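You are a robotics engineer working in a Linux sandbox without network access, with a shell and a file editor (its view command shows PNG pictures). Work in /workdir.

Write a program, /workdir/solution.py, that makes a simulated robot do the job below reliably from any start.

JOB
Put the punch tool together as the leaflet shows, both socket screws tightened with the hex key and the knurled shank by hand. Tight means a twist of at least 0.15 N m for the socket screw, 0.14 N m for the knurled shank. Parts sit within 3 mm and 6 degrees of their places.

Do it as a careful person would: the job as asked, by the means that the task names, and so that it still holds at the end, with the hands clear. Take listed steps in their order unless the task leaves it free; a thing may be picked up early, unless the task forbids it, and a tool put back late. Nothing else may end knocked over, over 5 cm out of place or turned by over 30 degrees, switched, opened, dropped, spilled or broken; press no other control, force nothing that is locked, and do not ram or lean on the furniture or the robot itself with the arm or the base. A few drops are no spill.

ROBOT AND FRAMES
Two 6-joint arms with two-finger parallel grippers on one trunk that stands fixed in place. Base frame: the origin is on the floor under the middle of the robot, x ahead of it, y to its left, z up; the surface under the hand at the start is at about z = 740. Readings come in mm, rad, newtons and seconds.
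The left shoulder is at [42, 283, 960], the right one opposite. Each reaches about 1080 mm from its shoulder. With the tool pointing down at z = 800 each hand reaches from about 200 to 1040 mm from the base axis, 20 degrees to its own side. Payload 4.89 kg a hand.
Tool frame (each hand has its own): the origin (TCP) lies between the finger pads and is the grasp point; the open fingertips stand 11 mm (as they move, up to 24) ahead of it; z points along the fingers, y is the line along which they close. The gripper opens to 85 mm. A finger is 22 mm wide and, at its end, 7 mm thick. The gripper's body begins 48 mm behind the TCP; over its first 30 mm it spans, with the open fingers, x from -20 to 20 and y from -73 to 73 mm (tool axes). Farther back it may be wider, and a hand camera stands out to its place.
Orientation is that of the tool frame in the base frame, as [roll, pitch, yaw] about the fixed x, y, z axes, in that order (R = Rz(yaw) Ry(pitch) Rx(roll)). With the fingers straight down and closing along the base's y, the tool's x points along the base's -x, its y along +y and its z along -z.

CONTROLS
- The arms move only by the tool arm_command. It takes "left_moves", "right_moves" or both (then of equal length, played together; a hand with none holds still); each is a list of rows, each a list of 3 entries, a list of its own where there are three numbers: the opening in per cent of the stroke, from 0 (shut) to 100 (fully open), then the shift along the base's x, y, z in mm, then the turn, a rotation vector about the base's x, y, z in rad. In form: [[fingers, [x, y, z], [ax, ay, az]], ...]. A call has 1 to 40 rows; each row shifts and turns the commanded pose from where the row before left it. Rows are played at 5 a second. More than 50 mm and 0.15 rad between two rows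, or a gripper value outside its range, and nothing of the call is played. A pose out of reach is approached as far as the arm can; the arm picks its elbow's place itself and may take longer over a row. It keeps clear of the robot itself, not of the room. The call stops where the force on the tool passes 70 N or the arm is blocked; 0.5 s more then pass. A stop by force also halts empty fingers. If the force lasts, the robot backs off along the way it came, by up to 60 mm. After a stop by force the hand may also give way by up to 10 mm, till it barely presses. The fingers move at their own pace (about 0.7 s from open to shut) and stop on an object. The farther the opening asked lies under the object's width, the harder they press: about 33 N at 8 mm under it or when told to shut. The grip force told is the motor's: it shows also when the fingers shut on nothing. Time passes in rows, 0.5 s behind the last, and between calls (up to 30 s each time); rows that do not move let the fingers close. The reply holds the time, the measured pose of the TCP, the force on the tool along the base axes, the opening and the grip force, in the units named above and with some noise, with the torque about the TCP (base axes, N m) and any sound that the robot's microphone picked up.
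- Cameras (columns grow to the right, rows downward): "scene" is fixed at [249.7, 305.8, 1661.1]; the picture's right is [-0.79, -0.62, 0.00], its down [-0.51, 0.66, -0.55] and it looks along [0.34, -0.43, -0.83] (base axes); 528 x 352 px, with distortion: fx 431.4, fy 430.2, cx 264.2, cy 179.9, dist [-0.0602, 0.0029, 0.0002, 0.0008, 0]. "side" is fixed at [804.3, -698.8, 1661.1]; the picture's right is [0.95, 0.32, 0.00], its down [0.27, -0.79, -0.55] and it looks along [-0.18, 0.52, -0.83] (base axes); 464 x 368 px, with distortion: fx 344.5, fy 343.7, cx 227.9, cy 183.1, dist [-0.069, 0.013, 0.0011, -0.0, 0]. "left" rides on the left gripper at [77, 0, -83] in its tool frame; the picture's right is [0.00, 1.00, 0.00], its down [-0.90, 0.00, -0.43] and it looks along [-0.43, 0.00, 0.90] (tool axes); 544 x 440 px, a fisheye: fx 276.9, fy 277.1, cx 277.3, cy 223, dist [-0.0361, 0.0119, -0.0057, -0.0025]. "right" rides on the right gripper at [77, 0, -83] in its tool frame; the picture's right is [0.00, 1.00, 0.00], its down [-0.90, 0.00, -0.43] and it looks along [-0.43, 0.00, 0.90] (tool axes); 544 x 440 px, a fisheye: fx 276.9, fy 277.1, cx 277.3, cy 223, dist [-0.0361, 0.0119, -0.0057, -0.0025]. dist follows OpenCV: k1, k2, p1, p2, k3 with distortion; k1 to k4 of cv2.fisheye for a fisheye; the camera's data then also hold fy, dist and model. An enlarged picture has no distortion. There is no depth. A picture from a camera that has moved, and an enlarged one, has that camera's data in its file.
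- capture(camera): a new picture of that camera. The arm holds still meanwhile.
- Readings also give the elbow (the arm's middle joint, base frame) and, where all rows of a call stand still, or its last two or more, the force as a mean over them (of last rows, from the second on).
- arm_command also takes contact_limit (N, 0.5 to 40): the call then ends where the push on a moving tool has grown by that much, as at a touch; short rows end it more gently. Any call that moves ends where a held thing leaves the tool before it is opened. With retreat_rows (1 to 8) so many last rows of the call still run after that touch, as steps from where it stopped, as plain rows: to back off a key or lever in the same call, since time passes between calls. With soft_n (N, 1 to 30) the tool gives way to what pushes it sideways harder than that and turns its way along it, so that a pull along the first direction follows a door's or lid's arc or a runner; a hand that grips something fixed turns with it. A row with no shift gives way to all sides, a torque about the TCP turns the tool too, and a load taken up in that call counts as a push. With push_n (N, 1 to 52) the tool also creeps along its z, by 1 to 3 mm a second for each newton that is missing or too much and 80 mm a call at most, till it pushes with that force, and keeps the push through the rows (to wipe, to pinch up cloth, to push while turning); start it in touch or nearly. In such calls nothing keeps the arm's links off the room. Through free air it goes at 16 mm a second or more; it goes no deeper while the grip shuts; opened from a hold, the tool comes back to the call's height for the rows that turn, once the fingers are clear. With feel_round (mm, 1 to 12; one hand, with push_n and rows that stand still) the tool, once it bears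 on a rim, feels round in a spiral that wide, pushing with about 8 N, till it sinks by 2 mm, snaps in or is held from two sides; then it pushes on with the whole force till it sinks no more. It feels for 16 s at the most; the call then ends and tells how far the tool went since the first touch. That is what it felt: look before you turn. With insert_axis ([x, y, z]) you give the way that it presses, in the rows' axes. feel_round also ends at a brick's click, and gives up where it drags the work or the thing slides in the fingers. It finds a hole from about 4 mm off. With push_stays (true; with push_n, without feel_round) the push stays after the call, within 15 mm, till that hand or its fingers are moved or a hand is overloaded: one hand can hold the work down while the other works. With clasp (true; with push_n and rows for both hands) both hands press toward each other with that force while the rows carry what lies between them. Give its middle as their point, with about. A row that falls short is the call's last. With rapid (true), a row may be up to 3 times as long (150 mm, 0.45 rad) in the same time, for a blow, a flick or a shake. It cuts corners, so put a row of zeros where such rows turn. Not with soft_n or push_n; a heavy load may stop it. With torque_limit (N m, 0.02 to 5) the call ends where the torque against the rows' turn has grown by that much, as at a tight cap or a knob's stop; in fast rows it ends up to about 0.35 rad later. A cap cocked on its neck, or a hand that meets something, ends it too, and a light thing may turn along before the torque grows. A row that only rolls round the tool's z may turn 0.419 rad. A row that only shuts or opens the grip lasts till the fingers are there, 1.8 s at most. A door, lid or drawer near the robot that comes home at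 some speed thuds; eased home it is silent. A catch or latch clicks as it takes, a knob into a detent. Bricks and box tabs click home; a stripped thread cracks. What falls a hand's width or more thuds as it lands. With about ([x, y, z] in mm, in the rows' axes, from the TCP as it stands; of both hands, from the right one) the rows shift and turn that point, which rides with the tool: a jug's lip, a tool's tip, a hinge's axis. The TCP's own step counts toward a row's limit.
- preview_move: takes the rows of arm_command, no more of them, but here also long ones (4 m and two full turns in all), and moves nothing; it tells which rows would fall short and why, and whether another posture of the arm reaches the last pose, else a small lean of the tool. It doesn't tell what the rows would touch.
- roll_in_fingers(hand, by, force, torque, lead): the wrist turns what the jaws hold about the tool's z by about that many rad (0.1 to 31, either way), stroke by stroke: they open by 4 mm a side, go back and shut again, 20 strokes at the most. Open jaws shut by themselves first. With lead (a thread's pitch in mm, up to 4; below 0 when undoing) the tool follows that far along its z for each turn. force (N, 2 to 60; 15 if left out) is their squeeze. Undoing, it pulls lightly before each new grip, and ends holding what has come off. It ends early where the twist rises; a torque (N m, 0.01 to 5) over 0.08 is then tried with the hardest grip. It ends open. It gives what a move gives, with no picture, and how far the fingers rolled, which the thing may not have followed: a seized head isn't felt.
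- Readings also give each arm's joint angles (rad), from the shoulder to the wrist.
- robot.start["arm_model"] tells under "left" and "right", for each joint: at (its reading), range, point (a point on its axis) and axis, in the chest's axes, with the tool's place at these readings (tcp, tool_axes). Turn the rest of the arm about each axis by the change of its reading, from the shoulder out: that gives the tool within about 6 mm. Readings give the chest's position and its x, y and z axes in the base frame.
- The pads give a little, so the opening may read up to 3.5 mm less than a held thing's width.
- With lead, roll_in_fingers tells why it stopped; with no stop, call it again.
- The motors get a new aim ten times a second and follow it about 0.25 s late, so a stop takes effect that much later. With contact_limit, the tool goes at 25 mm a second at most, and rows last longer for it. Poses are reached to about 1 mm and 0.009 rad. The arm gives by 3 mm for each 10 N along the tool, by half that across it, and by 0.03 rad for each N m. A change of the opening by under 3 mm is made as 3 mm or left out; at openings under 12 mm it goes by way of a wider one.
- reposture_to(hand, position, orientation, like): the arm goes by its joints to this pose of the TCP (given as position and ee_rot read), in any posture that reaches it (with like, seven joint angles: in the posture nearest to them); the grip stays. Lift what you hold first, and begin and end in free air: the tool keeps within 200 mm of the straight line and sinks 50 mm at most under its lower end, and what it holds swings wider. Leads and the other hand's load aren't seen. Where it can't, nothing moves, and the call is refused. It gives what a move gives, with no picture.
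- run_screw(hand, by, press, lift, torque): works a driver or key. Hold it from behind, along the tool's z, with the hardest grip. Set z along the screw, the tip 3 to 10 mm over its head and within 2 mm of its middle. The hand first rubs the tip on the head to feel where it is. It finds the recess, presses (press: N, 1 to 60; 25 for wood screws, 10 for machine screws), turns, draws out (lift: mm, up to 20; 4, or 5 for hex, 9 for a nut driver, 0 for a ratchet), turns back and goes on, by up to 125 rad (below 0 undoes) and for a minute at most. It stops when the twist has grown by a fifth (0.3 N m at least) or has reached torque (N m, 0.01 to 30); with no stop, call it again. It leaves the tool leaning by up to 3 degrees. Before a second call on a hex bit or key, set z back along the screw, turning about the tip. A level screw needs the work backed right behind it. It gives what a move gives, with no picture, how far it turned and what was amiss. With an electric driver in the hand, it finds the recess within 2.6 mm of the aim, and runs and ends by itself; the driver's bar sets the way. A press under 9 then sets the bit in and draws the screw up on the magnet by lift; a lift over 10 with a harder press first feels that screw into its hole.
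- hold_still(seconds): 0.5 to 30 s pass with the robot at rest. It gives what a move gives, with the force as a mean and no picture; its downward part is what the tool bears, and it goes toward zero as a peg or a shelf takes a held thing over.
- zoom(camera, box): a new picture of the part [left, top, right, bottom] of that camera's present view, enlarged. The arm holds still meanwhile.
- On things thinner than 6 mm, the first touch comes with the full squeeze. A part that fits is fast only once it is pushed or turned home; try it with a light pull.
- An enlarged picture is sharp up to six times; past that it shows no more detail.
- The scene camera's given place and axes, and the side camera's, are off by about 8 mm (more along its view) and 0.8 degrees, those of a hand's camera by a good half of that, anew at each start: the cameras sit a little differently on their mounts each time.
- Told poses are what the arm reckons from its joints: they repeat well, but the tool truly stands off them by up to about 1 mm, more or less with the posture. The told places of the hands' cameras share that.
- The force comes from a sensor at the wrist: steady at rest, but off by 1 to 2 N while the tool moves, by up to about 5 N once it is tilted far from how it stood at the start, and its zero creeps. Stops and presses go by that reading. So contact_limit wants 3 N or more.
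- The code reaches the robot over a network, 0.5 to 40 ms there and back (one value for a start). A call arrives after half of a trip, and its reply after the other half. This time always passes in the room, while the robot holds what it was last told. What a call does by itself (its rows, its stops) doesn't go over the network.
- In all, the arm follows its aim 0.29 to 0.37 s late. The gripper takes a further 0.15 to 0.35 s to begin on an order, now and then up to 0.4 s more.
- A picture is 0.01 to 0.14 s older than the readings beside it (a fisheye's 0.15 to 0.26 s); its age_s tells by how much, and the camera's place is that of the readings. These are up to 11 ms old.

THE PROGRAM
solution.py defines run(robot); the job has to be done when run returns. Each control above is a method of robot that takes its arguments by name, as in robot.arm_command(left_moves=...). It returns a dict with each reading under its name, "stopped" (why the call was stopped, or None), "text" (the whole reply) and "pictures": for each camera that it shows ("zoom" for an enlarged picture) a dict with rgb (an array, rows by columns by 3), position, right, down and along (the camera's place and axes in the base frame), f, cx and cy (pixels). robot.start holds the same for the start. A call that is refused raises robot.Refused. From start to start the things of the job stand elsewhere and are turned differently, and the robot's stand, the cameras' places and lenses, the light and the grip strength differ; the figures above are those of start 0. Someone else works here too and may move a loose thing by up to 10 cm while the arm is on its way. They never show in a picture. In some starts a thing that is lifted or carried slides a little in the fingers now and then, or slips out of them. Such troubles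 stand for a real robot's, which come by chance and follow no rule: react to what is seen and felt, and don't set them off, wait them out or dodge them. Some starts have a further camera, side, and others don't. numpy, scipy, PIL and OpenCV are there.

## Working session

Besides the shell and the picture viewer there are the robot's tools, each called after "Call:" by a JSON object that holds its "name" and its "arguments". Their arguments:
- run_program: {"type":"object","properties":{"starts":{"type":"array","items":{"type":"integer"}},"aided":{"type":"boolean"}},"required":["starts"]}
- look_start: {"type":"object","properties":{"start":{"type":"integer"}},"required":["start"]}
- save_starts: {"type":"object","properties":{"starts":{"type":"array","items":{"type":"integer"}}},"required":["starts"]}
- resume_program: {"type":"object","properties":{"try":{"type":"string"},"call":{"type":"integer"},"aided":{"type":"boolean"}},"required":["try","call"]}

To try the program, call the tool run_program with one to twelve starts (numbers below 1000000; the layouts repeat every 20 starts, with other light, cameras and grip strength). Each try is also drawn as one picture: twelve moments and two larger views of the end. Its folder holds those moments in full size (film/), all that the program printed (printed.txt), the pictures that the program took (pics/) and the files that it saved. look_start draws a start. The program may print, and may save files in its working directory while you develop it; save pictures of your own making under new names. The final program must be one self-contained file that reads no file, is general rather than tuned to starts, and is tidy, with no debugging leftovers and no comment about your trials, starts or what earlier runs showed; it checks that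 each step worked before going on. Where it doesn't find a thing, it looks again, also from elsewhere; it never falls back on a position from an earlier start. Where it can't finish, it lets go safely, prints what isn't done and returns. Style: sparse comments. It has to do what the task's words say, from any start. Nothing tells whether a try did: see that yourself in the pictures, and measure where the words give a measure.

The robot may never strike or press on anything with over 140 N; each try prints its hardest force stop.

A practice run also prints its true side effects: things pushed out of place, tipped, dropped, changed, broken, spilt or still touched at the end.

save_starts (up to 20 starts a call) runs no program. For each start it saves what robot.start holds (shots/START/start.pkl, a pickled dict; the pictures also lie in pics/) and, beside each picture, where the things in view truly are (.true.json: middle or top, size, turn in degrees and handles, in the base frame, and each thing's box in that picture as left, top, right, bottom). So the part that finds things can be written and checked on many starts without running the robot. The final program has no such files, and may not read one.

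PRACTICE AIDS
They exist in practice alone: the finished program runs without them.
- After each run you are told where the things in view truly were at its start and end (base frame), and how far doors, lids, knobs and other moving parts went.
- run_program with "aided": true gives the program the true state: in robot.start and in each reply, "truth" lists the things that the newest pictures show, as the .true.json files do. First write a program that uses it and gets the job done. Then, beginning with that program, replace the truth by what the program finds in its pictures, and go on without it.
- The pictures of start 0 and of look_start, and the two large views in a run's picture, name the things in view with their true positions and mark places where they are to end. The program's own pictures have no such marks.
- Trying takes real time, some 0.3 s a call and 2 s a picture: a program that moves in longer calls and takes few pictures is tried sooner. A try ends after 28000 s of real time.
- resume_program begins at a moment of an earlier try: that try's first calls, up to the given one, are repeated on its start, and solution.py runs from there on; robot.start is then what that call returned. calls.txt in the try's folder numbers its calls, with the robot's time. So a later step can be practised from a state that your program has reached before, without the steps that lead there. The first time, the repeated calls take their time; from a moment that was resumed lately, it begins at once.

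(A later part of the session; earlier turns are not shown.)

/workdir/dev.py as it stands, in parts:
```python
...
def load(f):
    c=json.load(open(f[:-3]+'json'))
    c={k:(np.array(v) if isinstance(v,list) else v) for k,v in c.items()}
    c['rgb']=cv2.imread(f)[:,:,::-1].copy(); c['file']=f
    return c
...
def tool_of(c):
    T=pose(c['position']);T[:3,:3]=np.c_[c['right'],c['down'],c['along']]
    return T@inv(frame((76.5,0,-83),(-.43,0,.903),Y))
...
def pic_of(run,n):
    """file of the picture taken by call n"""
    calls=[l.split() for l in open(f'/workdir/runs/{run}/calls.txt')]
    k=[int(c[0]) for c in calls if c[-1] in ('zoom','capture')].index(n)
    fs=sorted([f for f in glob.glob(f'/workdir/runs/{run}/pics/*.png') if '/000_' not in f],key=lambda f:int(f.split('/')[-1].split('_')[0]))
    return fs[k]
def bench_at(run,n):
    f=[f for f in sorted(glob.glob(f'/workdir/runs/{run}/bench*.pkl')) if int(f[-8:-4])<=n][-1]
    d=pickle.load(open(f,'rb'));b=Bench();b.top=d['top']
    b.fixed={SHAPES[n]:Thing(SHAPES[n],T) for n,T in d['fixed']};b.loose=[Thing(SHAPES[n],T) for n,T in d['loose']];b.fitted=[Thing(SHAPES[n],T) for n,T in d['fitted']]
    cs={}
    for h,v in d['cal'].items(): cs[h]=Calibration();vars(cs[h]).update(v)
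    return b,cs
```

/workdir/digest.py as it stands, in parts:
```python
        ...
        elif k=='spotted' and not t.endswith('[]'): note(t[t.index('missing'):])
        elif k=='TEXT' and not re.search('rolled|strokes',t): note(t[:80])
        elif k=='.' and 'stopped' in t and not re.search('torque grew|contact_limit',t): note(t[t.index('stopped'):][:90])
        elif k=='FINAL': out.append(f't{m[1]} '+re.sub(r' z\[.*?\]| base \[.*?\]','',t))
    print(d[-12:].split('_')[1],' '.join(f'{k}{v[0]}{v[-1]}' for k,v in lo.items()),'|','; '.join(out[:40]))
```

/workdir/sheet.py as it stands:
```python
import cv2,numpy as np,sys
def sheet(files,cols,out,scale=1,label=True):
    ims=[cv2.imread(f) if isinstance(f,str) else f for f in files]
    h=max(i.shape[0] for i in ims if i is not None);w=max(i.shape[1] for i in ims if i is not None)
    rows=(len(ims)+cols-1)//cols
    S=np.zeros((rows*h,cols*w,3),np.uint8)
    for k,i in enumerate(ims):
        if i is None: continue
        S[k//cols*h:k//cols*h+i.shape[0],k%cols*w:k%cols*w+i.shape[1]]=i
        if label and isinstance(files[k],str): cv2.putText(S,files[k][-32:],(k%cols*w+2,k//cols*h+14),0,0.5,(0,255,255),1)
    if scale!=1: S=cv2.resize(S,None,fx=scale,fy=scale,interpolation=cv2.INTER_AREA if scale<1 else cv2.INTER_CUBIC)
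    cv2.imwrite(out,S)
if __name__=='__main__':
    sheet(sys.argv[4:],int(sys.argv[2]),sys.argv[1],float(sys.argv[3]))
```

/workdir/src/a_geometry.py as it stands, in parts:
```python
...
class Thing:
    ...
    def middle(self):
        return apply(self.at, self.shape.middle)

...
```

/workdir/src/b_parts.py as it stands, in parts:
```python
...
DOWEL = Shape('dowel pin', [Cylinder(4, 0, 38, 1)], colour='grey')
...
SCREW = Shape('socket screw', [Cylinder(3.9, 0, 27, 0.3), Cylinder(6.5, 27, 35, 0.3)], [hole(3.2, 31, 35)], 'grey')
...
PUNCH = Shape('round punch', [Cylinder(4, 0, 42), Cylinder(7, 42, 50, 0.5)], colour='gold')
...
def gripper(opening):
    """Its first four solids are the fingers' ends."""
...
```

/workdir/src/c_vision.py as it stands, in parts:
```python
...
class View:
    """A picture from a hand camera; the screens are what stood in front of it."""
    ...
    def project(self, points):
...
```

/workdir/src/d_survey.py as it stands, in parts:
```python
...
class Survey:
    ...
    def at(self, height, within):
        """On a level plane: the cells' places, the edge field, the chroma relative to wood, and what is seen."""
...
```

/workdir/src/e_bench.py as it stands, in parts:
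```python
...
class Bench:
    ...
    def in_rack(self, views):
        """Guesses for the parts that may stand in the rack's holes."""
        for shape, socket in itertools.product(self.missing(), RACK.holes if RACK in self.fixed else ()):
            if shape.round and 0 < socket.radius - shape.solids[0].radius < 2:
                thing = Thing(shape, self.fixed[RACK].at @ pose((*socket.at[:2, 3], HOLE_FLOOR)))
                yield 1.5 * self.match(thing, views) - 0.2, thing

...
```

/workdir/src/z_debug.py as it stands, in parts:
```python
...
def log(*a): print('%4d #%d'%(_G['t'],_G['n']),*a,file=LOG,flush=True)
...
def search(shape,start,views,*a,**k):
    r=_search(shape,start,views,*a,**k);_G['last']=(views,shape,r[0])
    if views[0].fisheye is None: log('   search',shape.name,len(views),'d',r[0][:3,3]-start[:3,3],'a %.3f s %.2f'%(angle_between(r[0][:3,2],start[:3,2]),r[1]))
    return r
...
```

Call:
{"name": "run_program", "arguments": {"starts": [40,41,42,44,46,51,57,59]}}

```text
start 40: the program ran to its end; ended at 752 s after 350 calls; force stops 1, the hardest at 81 N; side effects: none; picture: runs/021_start40/film.png
truly, at the start (base frame, mm): stripper plate middle [845.0, 180.0, 749.0], turned 64.0 degrees; punch bar middle [701.0, -429.0, 766.0], turned -87.0 degrees; head plate middle [762.0, -430.0, 769.0], turned -90.0 degrees; guide pillar middle [715.0, 190.0, 809.0], turned -90.0 degrees; dowel pin middle [665.0, 190.0, 773.0], turned -90.0 degrees; die button middle [461.0, -83.0, 752.0], turned 170.0 degrees; die spring middle [400.0, -408.0, 760.0], turned 86.0 degrees; guide bush middle [758.0, -243.0, 752.0], turned -33.0 degrees; round punch middle [750.0, -9.0, 765.0], turned -62.0 degrees; guide pillar middle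 [715.0, 140.0, 809.0], turned -90.0 degrees; dowel pin middle [665.0, 140.0, 773.0], turned -90.0 degrees; die button middle [586.0, -328.0, 752.0], turned -8.0 degrees; die spring middle [733.0, -176.0, 760.0], turned -19.0 degrees; guide bush middle [512.0, -476.0, 752.0], turned 11.0 degrees; round punch middle [714.0, -75.0, 765.0], turned 80.0 degrees; socket screw middle [672.0, -8.0, 752.0], turned -69.0 degrees
truly, at the end (base frame, mm): stripper plate middle [613.0, -150.0, 777.0], turned -90.0 degrees; punch bar middle [701.0, -429.0, 766.0], turned -87.0 degrees; head plate middle [762.0, -430.0, 769.0], turned -90.0 degrees; guide pillar middle [715.0, 190.0, 809.0], turned -90.0 degrees; dowel pin middle [628.0, -102.0, 773.0], turned -121.0 degrees; die button middle [600.0, -199.0, 766.0], turned 139.0 degrees; die spring middle [400.0, -408.0, 760.0], turned 86.0 degrees; guide bush middle [758.0, -243.0, 752.0], turned -33.0 degrees; round punch middle [750.0, -9.0, 765.0], turned -62.0 degrees; guide pillar middle [715.0, 140.0, 809.0], turned -90.0 degrees; dowel pin middle [628.0, -198.0, 773.0], turned -122.0 degrees; die button middle [601.0, -102.0, 766.0], turned 22.0 degrees; die spring middle [733.0, -176.0, 760.0], turned -19.0 degrees; guide bush middle [512.0, -476.0, 752.0], turned 11.0 degrees; round punch middle [714.0, -75.0, 765.0], turned 80.0 degrees; socket screw middle [628.0, -132.0, 785.0], turned 16.0 degrees
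36.].
Trying again: the left arm finds no way to [572. 240. 936.].
Trying again: the left arm finds no way to [572. 240. 936.].
Trying again: the left arm finds no way to [572. 240. 936.].
Trying again: the left arm finds no way to [572. 240. 936.].
Trying again: the left arm finds no way to [572. 240. 936.].
Trying again: the left arm finds no way to [572. 240. 936.].
Trying again: the left arm finds no way to [572. 240. 936.].
Trying again: the left arm finds no way to [572. 240. 936.].
Trying again: the left arm finds no way to [572. 240. 936.].
Trying again: the left arm finds no way to [572. 240. 936.].
Trying again: the left arm finds no way to [572. 240. 936.].
Trying again: the left arm finds no way to [572. 240. 936.].
Trying again: the left arm finds no way to [572. 240. 936.].
Trying again: the left arm finds no way to [572. 240. 936.].
Trying again: the left arm finds no way to [572. 240. 936.].
Trying again: the left arm finds no way to [572. 240. 936.].
Trying again: the left arm finds no way to [572. 240. 936.].
Trying again: the left arm finds no way to [572. 240. 936.].
Trying again: the left arm finds no way to [572. 240. 936.].
Trying again: the left arm finds no way to [572. 240. 936.].
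Trying again: the left arm finds no way to [572. 240. 936.].
Trying again: the left arm finds no way to [572. 240. 936.].
Trying again: the left arm finds no way to [572. 240. 936.].
Trying again: the left arm finds no way to [572. 240. 936.].
Trying again: the left arm finds no way to [572. 240. 936.].
Trying again: the left arm finds no way to [572. 240. 936.].
Trying again: the left arm finds no way to [572. 240. 936.].
Trying again: the left arm finds no way to [572. 240. 936.].
Trying again: the left arm finds no way to [572. 240. 936.].
Trying again: the left arm finds no way to [572. 240. 936.].
Trying again: the left arm finds no way to [572. 240. 936.].
Trying again: the left arm finds no way to [572. 240. 936.].
Trying again: the left arm finds no way to [572. 240. 936.].
Trying again: the left arm finds no way to [572. 240. 936.].
Trying again: the left arm finds no way to [572. 240. 936.].
Stopped: the left arm finds no way to [572. 240. 936.]. Not done: socket screw, guide pillar, guide pillar, die spring, die spring, guide bush, guide bush, punch bar, round punch, round punch, head plate, knurled shank.
While clearing away: the left arm finds no way to [572. 240. 936.].
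While clearing away: the left arm finds no way to [ 430.  450. 1020.].

start 41: the program ran to its end; ended at 393 s after 204 calls; force stops 0; side effects: none; picture: runs/021_start41/film.png
truly, at the start (base frame, mm): stripper plate middle [462.0, 169.0, 749.0], turned 39.0 degrees; punch bar middle [707.0, -332.0, 766.0], turned -89.0 degrees; head plate middle [762.0, -330.0, 769.0], turned -90.0 degrees; guide pillar middle [715.0, 290.0, 809.0], turned -90.0 degrees; dowel pin middle [665.0, 290.0, 773.0], turned -90.0 degrees; die button middle [629.0, -358.0, 752.0], turned 168.0 degrees; die spring middle [513.0, -3.0, 760.0], turned 127.0 degrees; guide bush middle [727.0, -484.0, 752.0], turned -55.0 degrees; round punch middle [779.0, 180.0, 765.0], turned 102.0 degrees; guide pillar middle [715.0, 240.0, 809.0], turned -90.0 degrees; dowel pin middle [665.0, 240.0, 773.0], turned -90.0 degrees; die button middle [750.0, -133.0, 752.0], turned -142.0 degrees; die spring middle [575.0, -215.0, 760.0], turned -53.0 degrees; guide bush middle [476.0, -264.0, 752.0], turned 63.0 degrees; round punch middle [733.0, 23.0, 765.0], turned 10.0 degrees; socket screw middle [665.0, 190.0, 771.0], turned -90.0 degrees
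truly, at the end (base frame, mm): stripper plate middle [614.0, -51.0, 777.0], turned -90.0 degrees; punch bar middle [707.0, -332.0, 766.0], turned -89.0 degrees; head plate middle [762.0, -330.0, 769.0], turned -90.0 degrees; guide pillar middle [715.0, 290.0, 809.0], turned -90.0 degrees; dowel pin middle [629.0, -3.0, 773.0], turned -120.0 degrees; die button middle [601.0, -98.0, 766.0], turned -167.0 degrees; die spring middle [513.0, -3.0, 760.0], turned 127.0 degrees; guide bush middle [727.0, -484.0, 752.0], turned -55.0 degrees; round punch middle [779.0, 180.0, 765.0], turned 102.0 degrees; guide pillar middle [715.0, 240.0, 809.0], turned -90.0 degrees; dowel pin middle [629.0, -99.0, 773.0], turned -120.0 degrees; die button middle [602.0, -2.0, 766.0], turned -113.0 degrees; die spring middle [575.0, -215.0, 760.0], turned -53.0 degrees; guide bush middle [476.0, -264.0, 752.0], turned 63.0 degrees; round punch middle [733.0, 23.0, 765.0], turned 10.0 degrees; socket screw middle [629.0, -69.0, 785.0], turned -132.0 degrees
Trying again: the socket screw lies out of reach.
Trying again: the socket screw lies out of reach.
Trying again: the socket screw lies out of reach.
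Trying again: the socket screw lies out of reach.
Trying again: the socket screw lies out of reach.
Trying again: the socket screw lies out of reach.
Trying again: the socket screw lies out of reach.
Stopped: the socket screw lies out of reach. Not done: socket screw, guide pillar, guide pillar, die spring, die spring, guide bush, guide bush, punch bar, round punch, round punch, head plate, knurled shank.

start 42: the program ran to its end; ended at 28 s after 14 calls; force stops 0; side effects: none; picture: runs/021_start42/film.png
truly, at the start (base frame, mm): stripper plate middle [441.0, 3.0, 749.0], turned 149.0 degrees; punch bar middle [698.0, -430.0, 766.0], turned -90.0 degrees; head plate middle [753.0, -431.0, 769.0], turned -87.0 degrees; guide pillar middle [715.0, 190.0, 809.0], turned -90.0 degrees; dowel pin middle [665.0, 190.0, 773.0], turned -90.0 degrees; die button middle [596.0, -312.0, 752.0], turned 54.0 degrees; die spring middle [754.0, -145.0, 760.0], turned -45.0 degrees; guide bush middle [435.0, -414.0, 752.0], turned -83.0 degrees; round punch middle [798.0, 58.0, 765.0], turned 42.0 degrees; guide pillar middle [715.0, 140.0, 809.0], turned -90.0 degrees; dowel pin middle [665.0, 140.0, 773.0], turned -90.0 degrees; die button middle [562.0, -433.0, 752.0], turned 85.0 degrees; die spring middle [702.0, -197.0, 760.0], turned -47.0 degrees; guide bush middle [465.0, -178.0, 752.0], turned 18.0 degrees; round punch middle [798.0, -46.0, 765.0], turned 146.0 degrees; socket screw middle [670.0, 8.0, 757.0], turned -125.0 degrees
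truly, at the end (base frame, mm): stripper plate middle [441.0, 3.0, 749.0], turned 149.0 degrees; punch bar middle [698.0, -430.0, 766.0], turned -90.0 degrees; head plate middle [753.0, -431.0, 769.0], turned -87.0 degrees; guide pillar middle [715.0, 190.0, 809.0], turned -90.0 degrees; dowel pin middle [665.0, 190.0, 773.0], turned -90.0 degrees; die button middle [596.0, -312.0, 752.0], turned 54.0 degrees; die spring middle [754.0, -145.0, 760.0], turned -45.0 degrees; guide bush middle [435.0, -414.0, 752.0], turned -83.0 degrees; round punch middle [798.0, 58.0, 765.0], turned 42.0 degrees; guide pillar middle [715.0, 140.0, 809.0], turned -90.0 degrees; dowel pin middle [665.0, 140.0, 773.0], turned -90.0 degrees; die button middle [562.0, -433.0, 752.0], turned 85.0 degrees; die spring middle [702.0, -197.0, 760.0], turned -47.0 degrees; guide bush middle [465.0, -178.0, 752.0], turned 18.0 degrees; round punch middle [798.0, -46.0, 765.0], turned 146.0 degrees; socket screw middle [670.0, 8.0, 757.0], turned -125.0 degrees
Stopped: the left arm finds no way to [ 430.  450. 1020.]. Not done: dowel pin, dowel pin, die button, die button, stripper plate, socket screw, socket screw, guide pillar, guide pillar, die spring, die spring, guide bush, guide bush, punch bar, round punch, round punch, head plate, knurled shank.
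While clearing away: the left arm finds no way to [ 430.  450. 1020.].

start 44: the program ran to its end; ended at 1120 s after 468 calls; force stops 0; side effects: none; picture: runs/021_start44/film.png
truly, at the start (base frame, mm): stripper plate middle [449.0, 129.0, 749.0], turned -83.0 degrees; punch bar middle [648.0, -280.0, 766.0], turned -90.0 degrees; head plate middle [712.0, -280.0, 769.0], turned -90.0 degrees; guide pillar middle [665.0, 340.0, 809.0], turned -90.0 degrees; dowel pin middle [615.0, 340.0, 773.0], turned -90.0 degrees; die button middle [750.0, 88.0, 752.0], turned 140.0 degrees; die spring middle [739.0, -38.0, 760.0], turned -137.0 degrees; guide bush middle [391.0, -304.0, 752.0], turned -163.0 degrees; round punch middle [774.0, 225.0, 765.0], turned 126.0 degrees; guide pillar middle [665.0, 290.0, 809.0], turned -90.0 degrees; dowel pin middle [615.0, 290.0, 773.0], turned -90.0 degrees; die button middle [381.0, 23.0, 752.0], turned -28.0 degrees; die spring middle [564.0, -313.0, 760.0], turned -130.0 degrees; guide bush middle [680.0, -105.0, 752.0], turned 150.0 degrees; round punch middle [764.0, 130.0, 765.0], turned 42.0 degrees; socket screw middle [744.0, 211.0, 745.0], turned -2.0 degrees
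truly, at the end (base frame, mm): stripper plate middle [451.0, 136.0, 749.0], turned -88.0 degrees; punch bar middle [648.0, -280.0, 766.0], turned -90.0 degrees; head plate middle [712.0, -280.0, 769.0], turned -90.0 degrees; guide pillar middle [665.0, 340.0, 809.0], turned -90.0 degrees; dowel pin middle [615.0, 340.0, 773.0], turned -90.0 degrees; die button middle [750.0, 88.0, 752.0], turned 140.0 degrees; die spring middle [739.0, -38.0, 760.0], turned -137.0 degrees; guide bush middle [391.0, -304.0, 752.0], turned -163.0 degrees; round punch middle [774.0, 225.0, 765.0], turned 126.0 degrees; guide pillar middle [665.0, 290.0, 809.0], turned -90.0 degrees; dowel pin middle [579.0, -48.0, 773.0], turned -123.0 degrees; die button middle [381.0, 23.0, 752.0], turned -28.0 degrees; die spring middle [564.0, -313.0, 760.0], turned -130.0 degrees; guide bush middle [680.0, -105.0, 752.0], turned 150.0 degrees; round punch middle [764.0, 130.0, 765.0], turned 42.0 degrees; socket screw middle [744.0, 211.0, 745.0], turned -2.0 degrees
Trying again: there is no room to take the dowel pin.
Trying again: there is no room to take the dowel pin.
Trying again: there is no room to take the dowel pin.
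Trying again: there is no room to take the dowel pin.
Trying again: there is no room to take the dowel pin.
Stopped: there is no room to take the dowel pin. Not done: dowel pin, die button, die button, stripper plate, socket screw, socket screw, guide pillar, guide pillar, die spring, die spring, guide bush, guide bush, punch bar, round punch, round punch, head plate, knurled shank.

start 46: the program ran to its end; ended at 1381 s after 609 calls; force stops 0; side effects: none; picture: runs/021_start46/film.png
truly, at the start (base frame, mm): stripper plate middle [468.0, -74.0, 749.0], turned 125.0 degrees; punch bar middle [707.0, -432.0, 766.0], turned -94.0 degrees; head plate middle [762.0, -430.0, 769.0], turned -90.0 degrees; guide pillar middle [715.0, 190.0, 809.0], turned -90.0 degrees; dowel pin middle [665.0, 190.0, 773.0], turned -90.0 degrees; die button middle [512.0, -206.0, 752.0], turned -35.0 degrees; die spring middle [767.0, -78.0, 760.0], turned 50.0 degrees; guide bush middle [481.0, -327.0, 752.0], turned -137.0 degrees; round punch middle [761.0, 45.0, 765.0], turned -115.0 degrees; guide pillar middle [715.0, 140.0, 809.0], turned -90.0 degrees; dowel pin middle [665.0, 140.0, 773.0], turned -90.0 degrees; die button middle [813.0, -223.0, 752.0], turned -166.0 degrees; die spring middle [703.0, -208.0, 760.0], turned -13.0 degrees; guide bush middle [527.0, -520.0, 752.0], turned -38.0 degrees; round punch middle [830.0, 29.0, 765.0], turned -41.0 degrees; socket screw middle [665.0, 90.0, 771.0], turned -90.0 degrees
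truly, at the end (base frame, mm): stripper plate middle [613.0, -151.0, 777.0], turned -90.0 degrees; punch bar middle [600.0, -150.0, 819.0], turned -91.0 degrees; head plate middle [600.0, -150.0, 842.0], turned -91.0 degrees; guide pillar middle [599.0, -232.0, 800.0], turned 168.0 degrees; die button middle [600.0, -198.0, 766.0], turned -3.0 degrees; die spring middle [601.0, -68.0, 788.0], turned 19.0 degrees; guide bush middle [602.0, -68.0, 821.0], turned -108.0 degrees; round punch middle [599.0, -199.0, 808.0], turned -176.0 degrees; guide pillar middle [601.0, -68.0, 800.0], turned -124.0 degrees; die button middle [600.0, -102.0, 766.0], turned -134.0 degrees; die spring middle [599.0, -233.0, 788.0], turned 31.0 degrees; guide bush middle [598.0, -232.0, 821.0], turned -10.0 degrees; round punch middle [601.0, -103.0, 808.0], turned -102.0 degrees; socket screw middle [628.0, -169.0, 777.0], turned -150.0 degrees; socket screw middle [628.0, -133.0, 777.0], turned 158.0 degrees; knurled shank middle [600.0, -150.0, 859.0], turned 40.0 degrees
The punch tool is put together.

start 51: the program ran to its end; ended at 744 s after 346 calls; force stops 0; side effects: none; picture: runs/021_start51/film.png
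truly, at the start (base frame, mm): stripper plate middle [523.0, 243.0, 749.0], turned -136.0 degrees; punch bar middle [716.0, -330.0, 766.0], turned -90.0 degrees; head plate middle [762.0, -330.0, 769.0], turned -90.0 degrees; guide pillar middle [715.0, 290.0, 809.0], turned -90.0 degrees; dowel pin middle [665.0, 290.0, 773.0], turned -90.0 degrees; die button middle [733.0, -12.0, 752.0], turned -119.0 degrees; die spring middle [789.0, -19.0, 760.0], turned 147.0 degrees; guide bush middle [740.0, -82.0, 752.0], turned -175.0 degrees; round punch middle [754.0, 240.0, 765.0], turned 107.0 degrees; guide pillar middle [715.0, 240.0, 809.0], turned -90.0 degrees; dowel pin middle [665.0, 240.0, 773.0], turned -90.0 degrees; die button middle [538.0, -335.0, 752.0], turned -173.0 degrees; die spring middle [799.0, -174.0, 760.0], turned 21.0 degrees; guide bush middle [609.0, -350.0, 752.0], turned 154.0 degrees; round punch middle [775.0, 197.0, 765.0], turned 171.0 degrees; socket screw middle [611.0, 247.0, 745.0], turned 178.0 degrees
truly, at the end (base frame, mm): stripper plate middle [613.0, -51.0, 777.0], turned -90.0 degrees; punch bar middle [716.0, -330.0, 766.0], turned -90.0 degrees; head plate middle [762.0, -330.0, 769.0], turned -90.0 degrees; guide pillar middle [715.0, 290.0, 809.0], turned -90.0 degrees; dowel pin middle [628.0, -2.0, 773.0], turned -101.0 degrees; die button middle [600.0, -2.0, 766.0], turned -144.0 degrees; die spring middle [791.0, 33.0, 760.0], turned 147.0 degrees; guide bush middle [740.0, -82.0, 752.0], turned -175.0 degrees; round punch middle [754.0, 240.0, 765.0], turned 107.0 degrees; guide pillar middle [715.0, 240.0, 809.0], turned -90.0 degrees; dowel pin middle [628.0, -98.0, 773.0], turned -142.0 degrees; die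 button middle [600.0, -98.0, 766.0], turned -143.0 degrees; die spring middle [799.0, -174.0, 760.0], turned 21.0 degrees; guide bush middle [609.0, -350.0, 752.0], turned 154.0 degrees; round punch middle [775.0, 197.0, 765.0], turned 171.0 degrees; socket screw middle [628.0, -68.0, 778.0], turned -2.0 degrees
41.].
Trying again: the left arm finds no way to [571. 340. 941.].
Trying again: the left arm finds no way to [571. 340. 941.].
Trying again: the left arm finds no way to [571. 340. 941.].
Trying again: the left arm finds no way to [571. 340. 941.].
Trying again: the left arm finds no way to [571. 340. 941.].
Trying again: the left arm finds no way to [571. 340. 941.].
Trying again: the left arm finds no way to [571. 340. 941.].
Trying again: the left arm finds no way to [571. 340. 941.].
Trying again: the left arm finds no way to [571. 340. 941.].
Trying again: the left arm finds no way to [571. 340. 941.].
Trying again: the left arm finds no way to [571. 340. 941.].
Trying again: the left arm finds no way to [571. 340. 941.].
Trying again: the left arm finds no way to [571. 340. 941.].
Trying again: the left arm finds no way to [571. 340. 941.].
Trying again: the left arm finds no way to [571. 340. 941.].
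Trying again: the left arm finds no way to [571. 340. 941.].
Trying again: the left arm finds no way to [571. 340. 941.].
Trying again: the left arm finds no way to [571. 340. 941.].
Trying again: the left arm finds no way to [571. 340. 941.].
Trying again: the left arm finds no way to [571. 340. 941.].
Trying again: the left arm finds no way to [571. 340. 941.].
Trying again: the left arm finds no way to [571. 340. 941.].
Trying again: the left arm finds no way to [571. 340. 941.].
Trying again: the left arm finds no way to [571. 340. 941.].
Trying again: the left arm finds no way to [571. 340. 941.].
Trying again: the left arm finds no way to [571. 340. 941.].
Trying again: the left arm finds no way to [571. 340. 941.].
Trying again: the left arm finds no way to [571. 340. 941.].
Trying again: the left arm finds no way to [571. 340. 941.].
Trying again: the left arm finds no way to [571. 340. 941.].
Trying again: the left arm finds no way to [571. 340. 941.].
Trying again: the left arm finds no way to [571. 340. 941.].
Trying again: the left arm finds no way to [571. 340. 941.].
Trying again: the left arm finds no way to [571. 340. 941.].
Trying again: the left arm finds no way to [571. 340. 941.].
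Stopped: the left arm finds no way to [571. 340. 941.]. Not done: socket screw, guide pillar, guide pillar, die spring, die spring, guide bush, guide bush, punch bar, round punch, round punch, head plate, knurled shank.
While clearing away: the left arm finds no way to [571. 340. 941.].
While clearing away: the left arm finds no way to [ 430.  450. 1020.].

start 57: the program ran to its end; ended at 1472 s after 656 calls; force stops 0; side effects: none; picture: runs/021_start57/film.png
truly, at the start (base frame, mm): stripper plate middle [417.0, 11.0, 749.0], turned 67.0 degrees; punch bar middle [657.0, -379.0, 766.0], turned -86.0 degrees; head plate middle [712.0, -380.0, 769.0], turned -90.0 degrees; guide pillar middle [665.0, 240.0, 809.0], turned -90.0 degrees; dowel pin middle [615.0, 240.0, 773.0], turned -90.0 degrees; die button middle [466.0, -521.0, 752.0], turned 0.0 degrees; die spring middle [644.0, -223.0, 760.0], turned 147.0 degrees; guide bush middle [472.0, -380.0, 752.0], turned -136.0 degrees; round punch middle [734.0, 184.0, 765.0], turned 2.0 degrees; guide pillar middle [665.0, 190.0, 809.0], turned -90.0 degrees; dowel pin middle [615.0, 190.0, 773.0], turned -90.0 degrees; die button middle [394.0, -101.0, 752.0], turned -72.0 degrees; die spring middle [641.0, -46.0, 760.0], turned 133.0 degrees; guide bush middle [457.0, -126.0, 752.0], turned -47.0 degrees; round punch middle [695.0, 68.0, 765.0], turned -137.0 degrees; socket screw middle [584.0, 141.0, 745.0], turned -4.0 degrees
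truly, at the end (base frame, mm): stripper plate middle [563.0, -100.0, 777.0], turned -90.0 degrees; punch bar middle [550.0, -100.0, 819.0], turned -91.0 degrees; head plate middle [550.0, -100.0, 843.0], turned -90.0 degrees; guide pillar middle [550.0, -18.0, 800.0], turned -123.0 degrees; dowel pin middle [578.0, -52.0, 773.0], turned -118.0 degrees; die button middle [551.0, -52.0, 766.0], turned 31.0 degrees; die spring middle [550.0, -182.0, 788.0], turned 163.0 degrees; guide bush middle [549.0, -182.0, 821.0], turned -106.0 degrees; round punch middle [549.0, -148.0, 808.0], turned -56.0 degrees; guide pillar middle [550.0, -182.0, 800.0], turned 169.0 degrees; die button middle [550.0, -148.0, 767.0], turned -36.0 degrees; die spring middle [550.0, -18.0, 788.0], turned 83.0 degrees; guide bush middle [551.0, -18.0, 821.0], turned -16.0 degrees; round punch middle [551.0, -52.0, 808.0], turned 149.0 degrees; socket screw middle [578.0, -82.0, 777.0], turned 59.0 degrees; knurled shank middle [550.0, -100.0, 859.0], turned -11.0 degrees
The punch tool is put together.

start 59: the program ran to its end; ended at 522 s after 231 calls; force stops 0; side effects: none; picture: runs/021_start59/film.png
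truly, at the start (base frame, mm): stripper plate middle [480.0, 41.0, 749.0], turned 115.0 degrees; punch bar middle [698.0, -330.0, 766.0], turned -90.0 degrees; head plate middle [762.0, -330.0, 769.0], turned -90.0 degrees; guide pillar middle [715.0, 290.0, 809.0], turned -90.0 degrees; dowel pin middle [665.0, 290.0, 773.0], turned -90.0 degrees; die button middle [697.0, -34.0, 752.0], turned 141.0 degrees; die spring middle [602.0, 139.0, 760.0], turned -8.0 degrees; guide bush middle [696.0, -476.0, 752.0], turned 161.0 degrees; round punch middle [784.0, 174.0, 765.0], turned -47.0 degrees; guide pillar middle [715.0, 240.0, 809.0], turned -90.0 degrees; dowel pin middle [665.0, 240.0, 773.0], turned -90.0 degrees; die button middle [622.0, -254.0, 752.0], turned 130.0 degrees; die spring middle [579.0, -347.0, 760.0], turned 117.0 degrees; guide bush middle [770.0, -128.0, 752.0], turned -83.0 degrees; round punch middle [697.0, 66.0, 746.0], turned 16.0 degrees; socket screw middle [632.0, 198.0, 745.0], turned 165.0 degrees
truly, at the end (base frame, mm): stripper plate middle [480.0, 41.0, 749.0], turned 115.0 degrees; punch bar middle [698.0, -330.0, 766.0], turned -90.0 degrees; head plate middle [762.0, -330.0, 769.0], turned -90.0 degrees; guide pillar middle [715.0, 290.0, 809.0], turned -90.0 degrees; dowel pin middle [628.0, -98.0, 773.0], turned -120.0 degrees; die button middle [697.0, -34.0, 752.0], turned 141.0 degrees; die spring middle [602.0, 139.0, 760.0], turned -8.0 degrees; guide bush middle [696.0, -476.0, 752.0], turned 161.0 degrees; round punch middle [784.0, 174.0, 765.0], turned -47.0 degrees; guide pillar middle [715.0, 240.0, 809.0], turned -90.0 degrees; dowel pin middle [665.0, 240.0, 773.0], turned -90.0 degrees; die button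 middle [622.0, -254.0, 752.0], turned 130.0 degrees; die spring middle [579.0, -347.0, 760.0], turned 117.0 degrees; guide bush middle [770.0, -128.0, 752.0], turned -83.0 degrees; round punch middle [697.0, 66.0, 746.0], turned 16.0 degrees; socket screw middle [620.0, 205.0, 745.0], turned -27.0 degrees
Stopped: no dowel pin could be found and taken. Not done: dowel pin, die button, die button, stripper plate, socket screw, socket screw, guide pillar, guide pillar, die spring, die spring, guide bush, guide bush, punch bar, round punch, round punch, head plate, knurled shank.
```

```bash
cd /workdir && python3 digest.py 021 | cut -c1-900
```

```text
start40 exam0.54screw pick0.48screw gauge0.45screw | #77 pin stopped in row 3 (left hand): the force on the tool passed its limit at 81 N (the readings; #77 pin TEXT stops so far: 1, the hardest at 81 N; #78 pin TEXT stops so far: 1, the hardest at 81 N; #79 pin TEXT stops so far: 1, the hardest at 81 N; #80 pin TEXT stops so far: 1, the hardest at 81 N; #82 pin TEXT stops so far: 1, the hardest at 81 N; #84 pin TEXT stops so far: 1, the hardest at 81 N; #85 pin TEXT stops so far: 1, the hardest at 81 N; #87 pin TEXT stops so far: 1, the hardest at 81 N; #88 pin TEXT stops so far: 1, the hardest at 81 N; #89 pin TEXT stops so far: 1, the hardest at 81 N; #92 pin TEXT stops so far: 1, the hardest at 81 N; #93 pin TEXT stops so far: 1, the hardest at 81 N; #94 pin TEXT stops so far: 1, the hardest at 81 N; #95 pin TEXT stops so far: 1, the hardest at 81 N; #96 pin TEXT stops so far: 1, the
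start41 exam0.54screw pick0.51pin gauge0.42pin | #198 screw >recover the socket screw lies out of reach; #198 screw >recover the socket screw lies out of reach; #198 screw >recover the socket screw lies out of reach; #198 screw >recover the socket screw lies out of reach; #198 screw >recover the socket screw lies out of reach; #198 screw >recover the socket screw lies out of reach; #198 screw >recover the socket screw lies out of reach; t393 FINAL cpu 60
start42  | 
start44 exam0.31pin pick0.31pin gauge0.33pin | #86 pin nopick s0.24; #86 pin look_again0; #106 pin nopick s0.34; #106 pin look_again0; #126 pin nopick s0.27; #126 pin look_again0; #145 pin set_down; #163 pin slid2.8/0.079/s0.34; #224 pin press-21.62; #224 pin look_again0; #237 pin drag; #241 pin look_again0; #254 pin drag; #254 pin >recover there is no room to take the dowel pin; #258 pin drag; #262 pin look_again0; #275 pin drag; #279 pin look_again0; #292 pin drag; #292 pin >recover there is no room to take the dowel pin; #296 pin drag; #296 pin >recover there is no room to take the dowel pin; #300 pin drag; #300 pin >recover there is no room to take the dowel pin; #304 pin drag; #308 pin look_again0; #321 pin drag; #325 pin look_again0; #338 pin drag; #338 pin >recover there is no room to take the dowel pin; #342 pin drag; #346 pin look_again0; #359 pin drag; #363 pin look_again0; #38
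start46 exam0.46shank pick0.47screw gauge0.46pin | #284 key 9str; #344 key 9str; #565 shank nopick s0.04; #565 shank look_again0; t1380 FINAL shank [ -8.1 0.8 101.4] 0.48 knurl 76/11 cpu 136
start51 exam0.48screw pick0.48screw gauge0.42pin | #186 screw set_down; #216 screw drag; #220 screw look_again0; #340 key >recover the left arm finds no way to [571. 340. 941.]; #340 key >recover the left arm finds no way to [571. 340. 941.]; #340 key >recover the left arm finds no way to [571. 340. 941.]; #340 key >recover the left arm finds no way to [571. 340. 941.]; #340 key >recover the left arm finds no way to [571. 340. 941.]; #340 key >recover the left arm finds no way to [571. 340. 941.]; #340 key >recover the left arm finds no way to [571. 340. 941.]; #340 key >recover the left arm finds no way to [571. 340. 941.]; #340 key >recover the left arm finds no way to [571. 340. 941.]; #340 key >recover the left arm finds no way to [571. 340. 941.]; #340 key >recover the left arm finds no way to [571. 340. 941.]; #340 key >recover the left arm finds no way to [571. 340. 941.]; #340 ke
start57 exam0.4shank pick0.42screw gauge0.44shank | #190 screw set_down; #219 screw drag; #223 screw look_again0; #244 screw slid3.1/0.095/s0.55; #324 key 9str; #384 key 9str; #613 shank set_down; #630 shank slid4.7/0.004/s0.44; t1472 FINAL shank [ -7.7 0.2 101.7] 0.47 knurl 42/7 cpu 130
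start59 exam0.33pin pick0.56pin gauge0.46pin | #82 pin drag; #86 pin look_again0; #107 pin nopick s0.4; #107 pin look_again0; #128 pin nopick s0.35; #128 pin look_again0; #141 pin drag; #145 pin look_again0; #165 pin nopick s0.26; #165 pin look_again0; #185 pin nopick s0.3; #185 pin look_again0; #206 pin nopick s0.26; #206 pin look_again0; #225 pin nopick s0.36; t521 FINAL cpu 108
```

```bash
cd /workdir && cat > R.sh <<'EOF'
# R.sh run from to [width]
awk -v a=$2 -v b=$3 '{n=substr($2,2)+0} n>=a && n<=b' runs/$1/log.txt | grep -v -e 'stops so far' -e anchor | sed "s/  */ /g; s/\[ /[/g; s/ \]/]/g; s/^ *[0-9]* //; s/ arm_//; s/'//g; s/contact_limit: /cl/; s/push_n: /p/; s/stopped in row/st/; s/([a-z]* hand)//" | awk '!s[$0]++' | cut -c1-${4:-140}
EOF
sed -i "s/'rolled|strokes'/'rolled|strokes|stops so far'/; s/'; '.join(out\[:40\])/'; '.join(list(dict.fromkeys(out))[:30])/" digest.py
sh R.sh 021_start42 9 14; echo; sh R.sh 021_start51 326 340; echo;  sh R.sh 021_start40 73 79; sh R.sh 021_start40 200 350 | grep -e 'gauge <hex' -e stroke | tail -12
```

```text
#10 . l 14 [637.7 -153.1 888.5] F [-1.7 -1. -1.2] Tz -0.06 op 85.2 
#11 !calibrate the left arm finds no way to [608. -99. 898.]
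#12 . r 12 [459.8 -169.8 970.2] F [-0.1 -0.4 0.1] Tz 0.00 op 85.2 
#13 >park left
#13 !park the left arm finds no way to [430. 450. 1020.]
#13 >park right
#14 . r 12 [430.1 -450.1 1019.8] F [0.4 0.4 0.3] Tz -0.01 op 85.2 
#14 park = None

#326 . l 4 [628. -68.4 932.8] F [0.7 -0.8 0.1] Tz 0.00 op 17.0 
#327 . l 40 {p4} [627.1 -68.9 926.4] F [1. -1.4 1.4] Tz 0.02 op 17.0 
#328 . l 3 [626.9 -69. 939.3] F [1.2 -1.6 0.] Tz 0.01 op 17.0 
#328 stroke left <socket screw [628.5 -67.7 763.7] z[0. 0. 1.]> = False
#329 . l 24 [627.8 -68. 940.9] F [0.3 -0.4 0.3] Tz 0.01 op 17.0 
#331 search hex key 2 d [0. 1.3 -0.2] a 0.011 s 0.62
#331 search blade 2 d [0.1 -0.1 -0.1] a 0.002 s 0.54
#331 gauge <hex key [-10.9 -27.3 129.8] z[0.087 0.197 -0.977]>
#332 . l 4 [627.5 -68. 933.2] F [0.1 -0.9 0.1] Tz 0.03 op 17.0 
#333 . l 40 {p4} [626.4 -70. 925.7] F [-0.7 -1.4 3.9] Tz 0.03 op 17.0 
#334 . l 3 [627.1 -69. 938.3] F [0.1 -0.5 -0.2] Tz 0.02 op 17.0 
#334 stroke left <socket screw [628.5 -67.7 762.7] z[0. 0. 1.]> = False
#335 . l 25 [627.8 -68.3 940.5] F [0.4 -0.4 0.2] Tz 0.01 op 17.0 
#337 search hex key 2 d [0.2 1.2 -0.1] a 0.012 s 0.62
#337 search blade 2 d [0. -0.1 -0.2] a 0.001 s 0.54
#337 gauge <hex key [-11.7 -28.3 129.8] z[0.092 0.207 -0.974]>
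#338 . l 4 [626.8 -67.7 932.2] F [0.8 -0.4 0.5] Tz -0.02 op 17.0 
#339 . l 40 {p4} [626.5 -68.4 924.8] F [2.5 -0.7 2.7] Tz 0.04 op 17.0 
#340 . l 3 [626.4 -68.5 937.4] F [0.4 -0.8 -0.1] Tz 0.00 op 17.0 
#340 stroke left <socket screw [628.5 -67.7 761.5] z[0. 0. 1.]> = False
#340 plan_placing left ([570.5 339.3 753.9] z[0. 0. 1.], [570.5 339.3 753.9] z[0. 0. 1.]) 36.00 = [571.1 340.1 887.3] z[-0.094 0.206 -0.974]
#340 !insert the left arm finds no way to [571. 340. 941.]
#340 >recover the left arm finds no way to [571. 340. 941.]
#340 !recover the left arm finds no way to [571. 340. 941.]
#340 !tighten the left arm finds no way to [571. 340. 941.]
#340 >park left
#340 !park the left arm finds no way to [430. 450. 1020.]
#340 >park right

#73 . l 7 {p20} [629. -199. 821.7] F [-1.6 1.1 19.1] Tz -0.01 op 0.0 
#74 . l 7 {p36} [628.9 -199.8 821.] F [-3. 3.6 35.2] Tz -0.05 op 0.0 
#75 . l 7 {p52} [628.8 -199.5 820.6] F [-6.5 7.3 52.1] Tz -0.11 op 0.0 
#76 . l 7 {p52} [628.3 -198.8 819.5] F [-4.6 6.3 50.4] Tz -0.08 op 0.0 
#77 . l 7 {p52} [628.7 -198.3 815.8] F [-0.9 1.1 2.7] Tz 0.01 op 0.0 st 3 : the force on the tool passed its limit at 81 N (the readings are
#78 . l 2 [628.4 -198.2 826.8] F [0.2 0.8 0.2] Tz -0.01 op 0.0 
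#78 press left <dowel pin [628.2 -198.4 754.] z[0. 0. 1.]> 8.34 = -0.15
#78 fit = <dowel pin [628.2 -198.4 754.] z[0. 0. 1.]>
#78 >fit dowel pin (20, 48, 14) 14
#79 . l 2 [628.5 -198.5 915.4] F [0. 0.3 0.3] Tz -0.01 op 0.0 
#310 stroke left <socket screw [628.1 -168.4 765.9] z[0. 0. 1.]> = False
#313 gauge <hex key [3.7 -2.9 128.7] z[-0.01 0.013 -1.]>
#316 stroke left <socket screw [628.1 -168.4 765.9] z[0. 0. 1.]> = False
#319 gauge <hex key [5.7 -4. 128.7] z[-0.026 0.02 -0.999]>
#322 stroke left <socket screw [628.1 -168.4 763.9] z[0. 0. 1.]> = False
#325 gauge <hex key [7.1 -4.5 128.3] z[-0.034 0.026 -0.999]>
#328 stroke left <socket screw [628.1 -168.4 763.] z[0. 0. 1.]> = False
#331 gauge <hex key [7.4 -5.5 128.3] z[-0.039 0.034 -0.999]>
#334 stroke left <socket screw [628.1 -168.4 762.3] z[0. 0. 1.]> = False
#337 gauge <hex key [8.4 -6.1 128.1] z[-0.046 0.04 -0.998]>
#344 stroke left <socket screw [628.1 -168.4 761.3] z[0. 0. 1.]> = True
#344 !stroke the left arm finds no way to [629. -130. 941.]
```

```bash
cd /workdir && python3 -c "
from dev import *
st=pickle.load(open('shots/0/start.pkl','rb'));m=st['arm_model']['left'];print(np.array(m['range']).T,m['at'])
for r in ('41','44','59'):
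    b,cs=bench_at('021_start'+r,60)
    print(r,{k.name:v.at[:3,3].round().tolist() for k,v in b.fixed.items()});print([(t.shape.name[-5:],t.middle.round().tolist(),round(float(t.at[2,2]),1)) for t in b.loose if t.shape in (DOWEL,SCREW,PUNCH)])
"; python3 sheet.py /tmp/s.png 1 0.7 $(ls runs/021_start44/o*exam_dowel* | sed -n 2p) $(ls runs/021_start59/o*exam_dowel* | sed -n 2p)
```

```text
[[-2.97 -1.66  0.    0.03 -1.15 -2.97 -3.05]
 [ 2.97  1.95  0.    2.86  4.76  2.97  3.05]] [0.13195, 0.2981, 0.0, 1.55579, 1.85371, 1.5708, 0.1316]
41 {'base': [608.0, -51.0, 740.0], 'leaflet': [831.0, -100.0, 740.0], 'rack': [689.0, 213.0, 740.0], 'key stand': [569.0, 338.0, 740.0], 'trestle': [729.0, -329.0, 740.0]}
[('l pin', [664.0, 237.0, 773.0], 1.0), ('screw', [664.0, 187.0, 771.0], 1.0), ('l pin', [663.0, 287.0, 773.0], 1.0), ('punch', [732.0, 21.0, 764.0], 1.0), ('punch', [778.0, 178.0, 765.0], 1.0), ('screw', [1005.0, -300.0, 747.0], -0.2)]
44 {'base': [557.0, -0.0, 740.0], 'leaflet': [803.0, -0.0, 741.0], 'rack': [638.0, 264.0, 740.0], 'key stand': [518.0, 389.0, 740.0], 'trestle': [678.0, -278.0, 740.0]}
[('l pin', [613.0, 289.0, 774.0], 1.0), ('punch', [772.0, 225.0, 765.0], 1.0), ('punch', [763.0, 130.0, 765.0], 1.0), ('l pin', [642.0, 101.0, 744.0], 0.2), ('screw', [742.0, 210.0, 746.0], 0.1), ('screw', [613.0, 338.0, 771.0], 1.0)]
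59 {'base': [609.0, -50.0, 740.0], 'leaflet': [842.0, -108.0, 740.0], 'rack': [690.0, 214.0, 740.0], 'key stand': [573.0, 339.0, 740.0], 'trestle': [730.0, -328.0, 740.0]}
[('l pin', [664.0, 288.0, 771.0], 1.0), ('punch', [784.0, 173.0, 765.0], 1.0), ('l pin', [632.0, 198.0, 745.0], 0.2), ('punch', [697.0, 65.0, 746.0], 0.1), ('screw', [638.0, 97.0, 752.0], 0.6), ('screw', [664.0, 239.0, 771.0], 1.0)]
```

```bash
cd /workdir && cat > presses.py <<'EOF'
import sys,re,glob
want=sys.argv[1]
for d in sorted(sum([glob.glob(f'/workdir/runs/{a}*') for a in sys.argv[2:]],[])):
    seq=[]
    for l in open(d+'/log.txt'):
        t=re.sub(' +',' ',l).replace('[ ','[')
        if ' insert ' in t: seq=[]
        m=re.search(r"\. (.) arm_ (\d+) (?:\{'(\w+)': (\d+)\} )?\[(.*?)\] F \[(.*?)\]",t)
        if m:
            p=[float(x) for x in m[5].split()];f=[float(x) for x in m[6].split()]
            if m[3]=='contact_limit': p0=p;f0=f
            elif m[3] or f[2]>20: seq.append('%.1f(%.0f,%.0f,%.0f)%s'%(p0[2]-p[2],f[0]-f0[0],f[1]-f0[1],f[2],'!' if 'passed' in t else '' if m[3] else 'w'))
        if ' press ' in t and want in t: print(d[-3:].strip('t'),t.split('>')[-1].strip(),' '.join(seq))
EOF
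python3 presses.py dowel 020 021; python3 presses.py button 020 021 | head -8;  python3 presses.py bar 020 021
```

```text
23 8.69 = -1.12 3.0(0,-0,18) 3.4(-4,5,37) 3.7(-7,6,51) 4.4(-5,5,52) 9.6(-6,3,52)
23 6.96 = -1.02 1.6(1,-1,20) 2.0(-4,2,35) 3.4(-7,6,50) 7.7(-9,6,52)
26 8.50 = -0.55 2.6(-1,1,19) 5.8(-3,2,36) 9.5(-7,7,53)
26 8.63 = -0.45 2.3(-2,2,21) 2.8(-5,2,38) 3.6(-7,3,50) 8.9(-9,6,52)
40 8.34 = -0.15 1.6(-2,0,19) 2.3(-3,3,35) 2.7(-6,6,52) 3.8(-4,5,50) 7.5(-1,0,3)!
40 7.06 = -0.55 1.2(-0,-2,20) 2.2(-5,2,36) 3.6(-9,6,51) 6.9(-5,6,52)
41 0.48 = -0.23 
41 9.39 = -0.63 2.3(-1,0,18) 2.8(-6,0,35) 3.9(-8,1,51) 9.6(-8,4,50)
44 9.02 = -0.32 1.4(-0,1,20) 5.4(-1,2,33) 9.7(-9,5,51)
44 9.74 = -21.62 0.1(-3,1,20) 0.2(-6,2,36) 0.4(-6,4,52) 0.4(-4,1,52) 0.4(-4,1,52) 0.4(-1,1,53) 0.5(-2,2,57)w 0.1(-3,2,20) 0.4(-6,3,38) 0.7(-7,4,52) 0.7(-5,2,52) 0.7(-5,2,52) 0.7(-1,1,53) 0.8(-2,2,58)w 0.0(-3,1,19) 0.3(-5,3,35) 0.5(-6,4,50) 0.5(-6,3,52) 0.5(-3,-1,50) 0.5(-1,2,51) 0.3(-3,2,58)w 0.3(-3,2,20) 0.6(-4,3,35) 0.7(-8,5,53) 0.8(-5,1,52) 0.8(-1,1,51) 0.8(-3,-0,53) 0.8(-2,2,55)w 32.6(-0,-0,0)
46 6.43 = -0.52 3.3(0,1,17) 6.8(-4,4,35)
46 5.63 = -0.42 3.7(-0,1,18) 6.5(-6,3,36)
51 0 = -0.28 
51 5.23 = -0.68 2.3(-1,-0,20) 5.9(-5,2,30)
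57 5.09 = -0.74 1.2(-2,0,19) 2.1(-6,4,35) 3.0(-7,8,50) 6.1(-6,5,52)
57 5.90 = -0.74 0.9(-3,0,20) 2.4(-5,2,34) 6.5(-8,8,52)
59 8.01 = -0.86 1.7(-1,-2,20) 2.5(-5,0,35) 3.7(-8,4,51) 4.6(-6,4,52) 8.2(-6,4,52)
23 3.81 = -0.42 0.7(-7,-1,20) 6.0(-7,-0,36)
23 7.66 = -0.32 1.6(-6,-2,19) 8.5(-9,-5,37)
26 11.32 = -0.27 3.6(-5,-1,21) 10.0(-6,-1,36)
26 7.56 = -0.17 1.1(-5,-2,19) 7.5(-7,-3,37)
40 8.17 = -0.25 1.3(-3,4,20) 7.9(-5,7,36)
40 6.50 = 0.00 0.3(-5,-2,19) 6.3(-7,-2,37)
41 6.24 = -0.50 1.3(-9,-4,22) 8.0(-10,-5,37)
41 7.96 = -0.30 1.8(-5,-3,20) 8.1(-8,-3,36)
23 7.18 = -0.22 1.1(-2,-1,20) 8.1(-5,-4,33)
46 16.23 = 0.04 1.7(-3,-2,19) 5.2(-4,-2,35) 10.9(-6,-4,50) 13.0(-3,-1,50) 15.3(-3,-0,49) 16.5(-1,-3,50)
57 15.91 = -0.54 1.5(-4,-2,19) 5.5(-4,-3,33) 16.2(-6,-3,46)
```

```bash
cd /workdir && cat >> dev.py <<'EOF'
def survey_of(run):
    b,cs=bench_at(run,int(sorted(glob.glob(f'/workdir/runs/{run}/bench*.pkl'))[0][-8:-4]))
    fs=sorted([f for f in glob.glob(f'/workdir/runs/{run}/pics/*t.png') if '/000_' not in f],key=lambda f:int(f.split('/')[-1].split('_')[0]))[2:14]
    vs=[]
    for f in fs:
        c=load(f);vs.append(View(c,cs['left' if 'left' in f else 'right'],[Thing(gripper(85),tool_of(c))]))
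    return vs,b
EOF
cat > t14.py <<'EOF'
from dev import *
ims=[]
for r in ('021_start44','021_start59','021_start41','021_start46','021_start57'):
    vs,b=survey_of(r);b.loose=[t for t in b.loose if not t.shape.round]
    g=list(b.in_rack(vs))
    print(r,[(t.shape.name[-3:],int(t.at[0,3]),int(t.at[1,3]),round(float(s),2)) for s,t in g if s>.25])
    if r[-2:] in('44','59'):
        t=max([t for s,t in g if t.shape is DOWEL],key=lambda t:t.at[1,3])
        for v in sorted(vs,key=lambda v:norm(v.eye-t.middle))[:4]:
            u=v.project(t.middle-25*Y);ims.append(cv2.resize(cv2.getRectSubPix(v.rgb[:,:,::-1].copy(),(130,130),tuple(u)),None,fx=2,fy=2,interpolation=cv2.INTER_CUBIC))
sheet(ims,4,'/tmp/s.png')
EOF
python3 t14.py
```

```text
021_start44 [('pin', 612, 288, 0.44), ('pin', 612, 337, 0.41), ('rew', 612, 337, 0.29), ('lar', 662, 288, 0.41), ('lar', 661, 340, 0.41)]
021_start59 [('pin', 663, 239, 0.42), ('pin', 663, 287, 0.5), ('rew', 663, 289, 0.29), ('lar', 715, 237, 0.42), ('lar', 716, 287, 0.36)]
021_start41 [('pin', 663, 186, 0.4), ('pin', 663, 237, 0.45), ('pin', 662, 287, 0.42), ('rew', 663, 186, 0.44), ('rew', 662, 288, 0.27), ('lar', 714, 237, 0.46), ('lar', 712, 287, 0.39)]
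021_start46 [('pin', 663, 87, 0.47), ('pin', 664, 136, 0.51), ('pin', 664, 187, 0.49), ('rew', 664, 87, 0.53), ('rew', 663, 136, 0.32), ('rew', 664, 186, 0.26), ('lar', 714, 136, 0.51), ('lar', 713, 189, 0.43)]
021_start57 [('pin', 615, 189, 0.55), ('pin', 614, 239, 0.51), ('rew', 615, 188, 0.34), ('lar', 665, 189, 0.48), ('lar', 664, 239, 0.47)]
```

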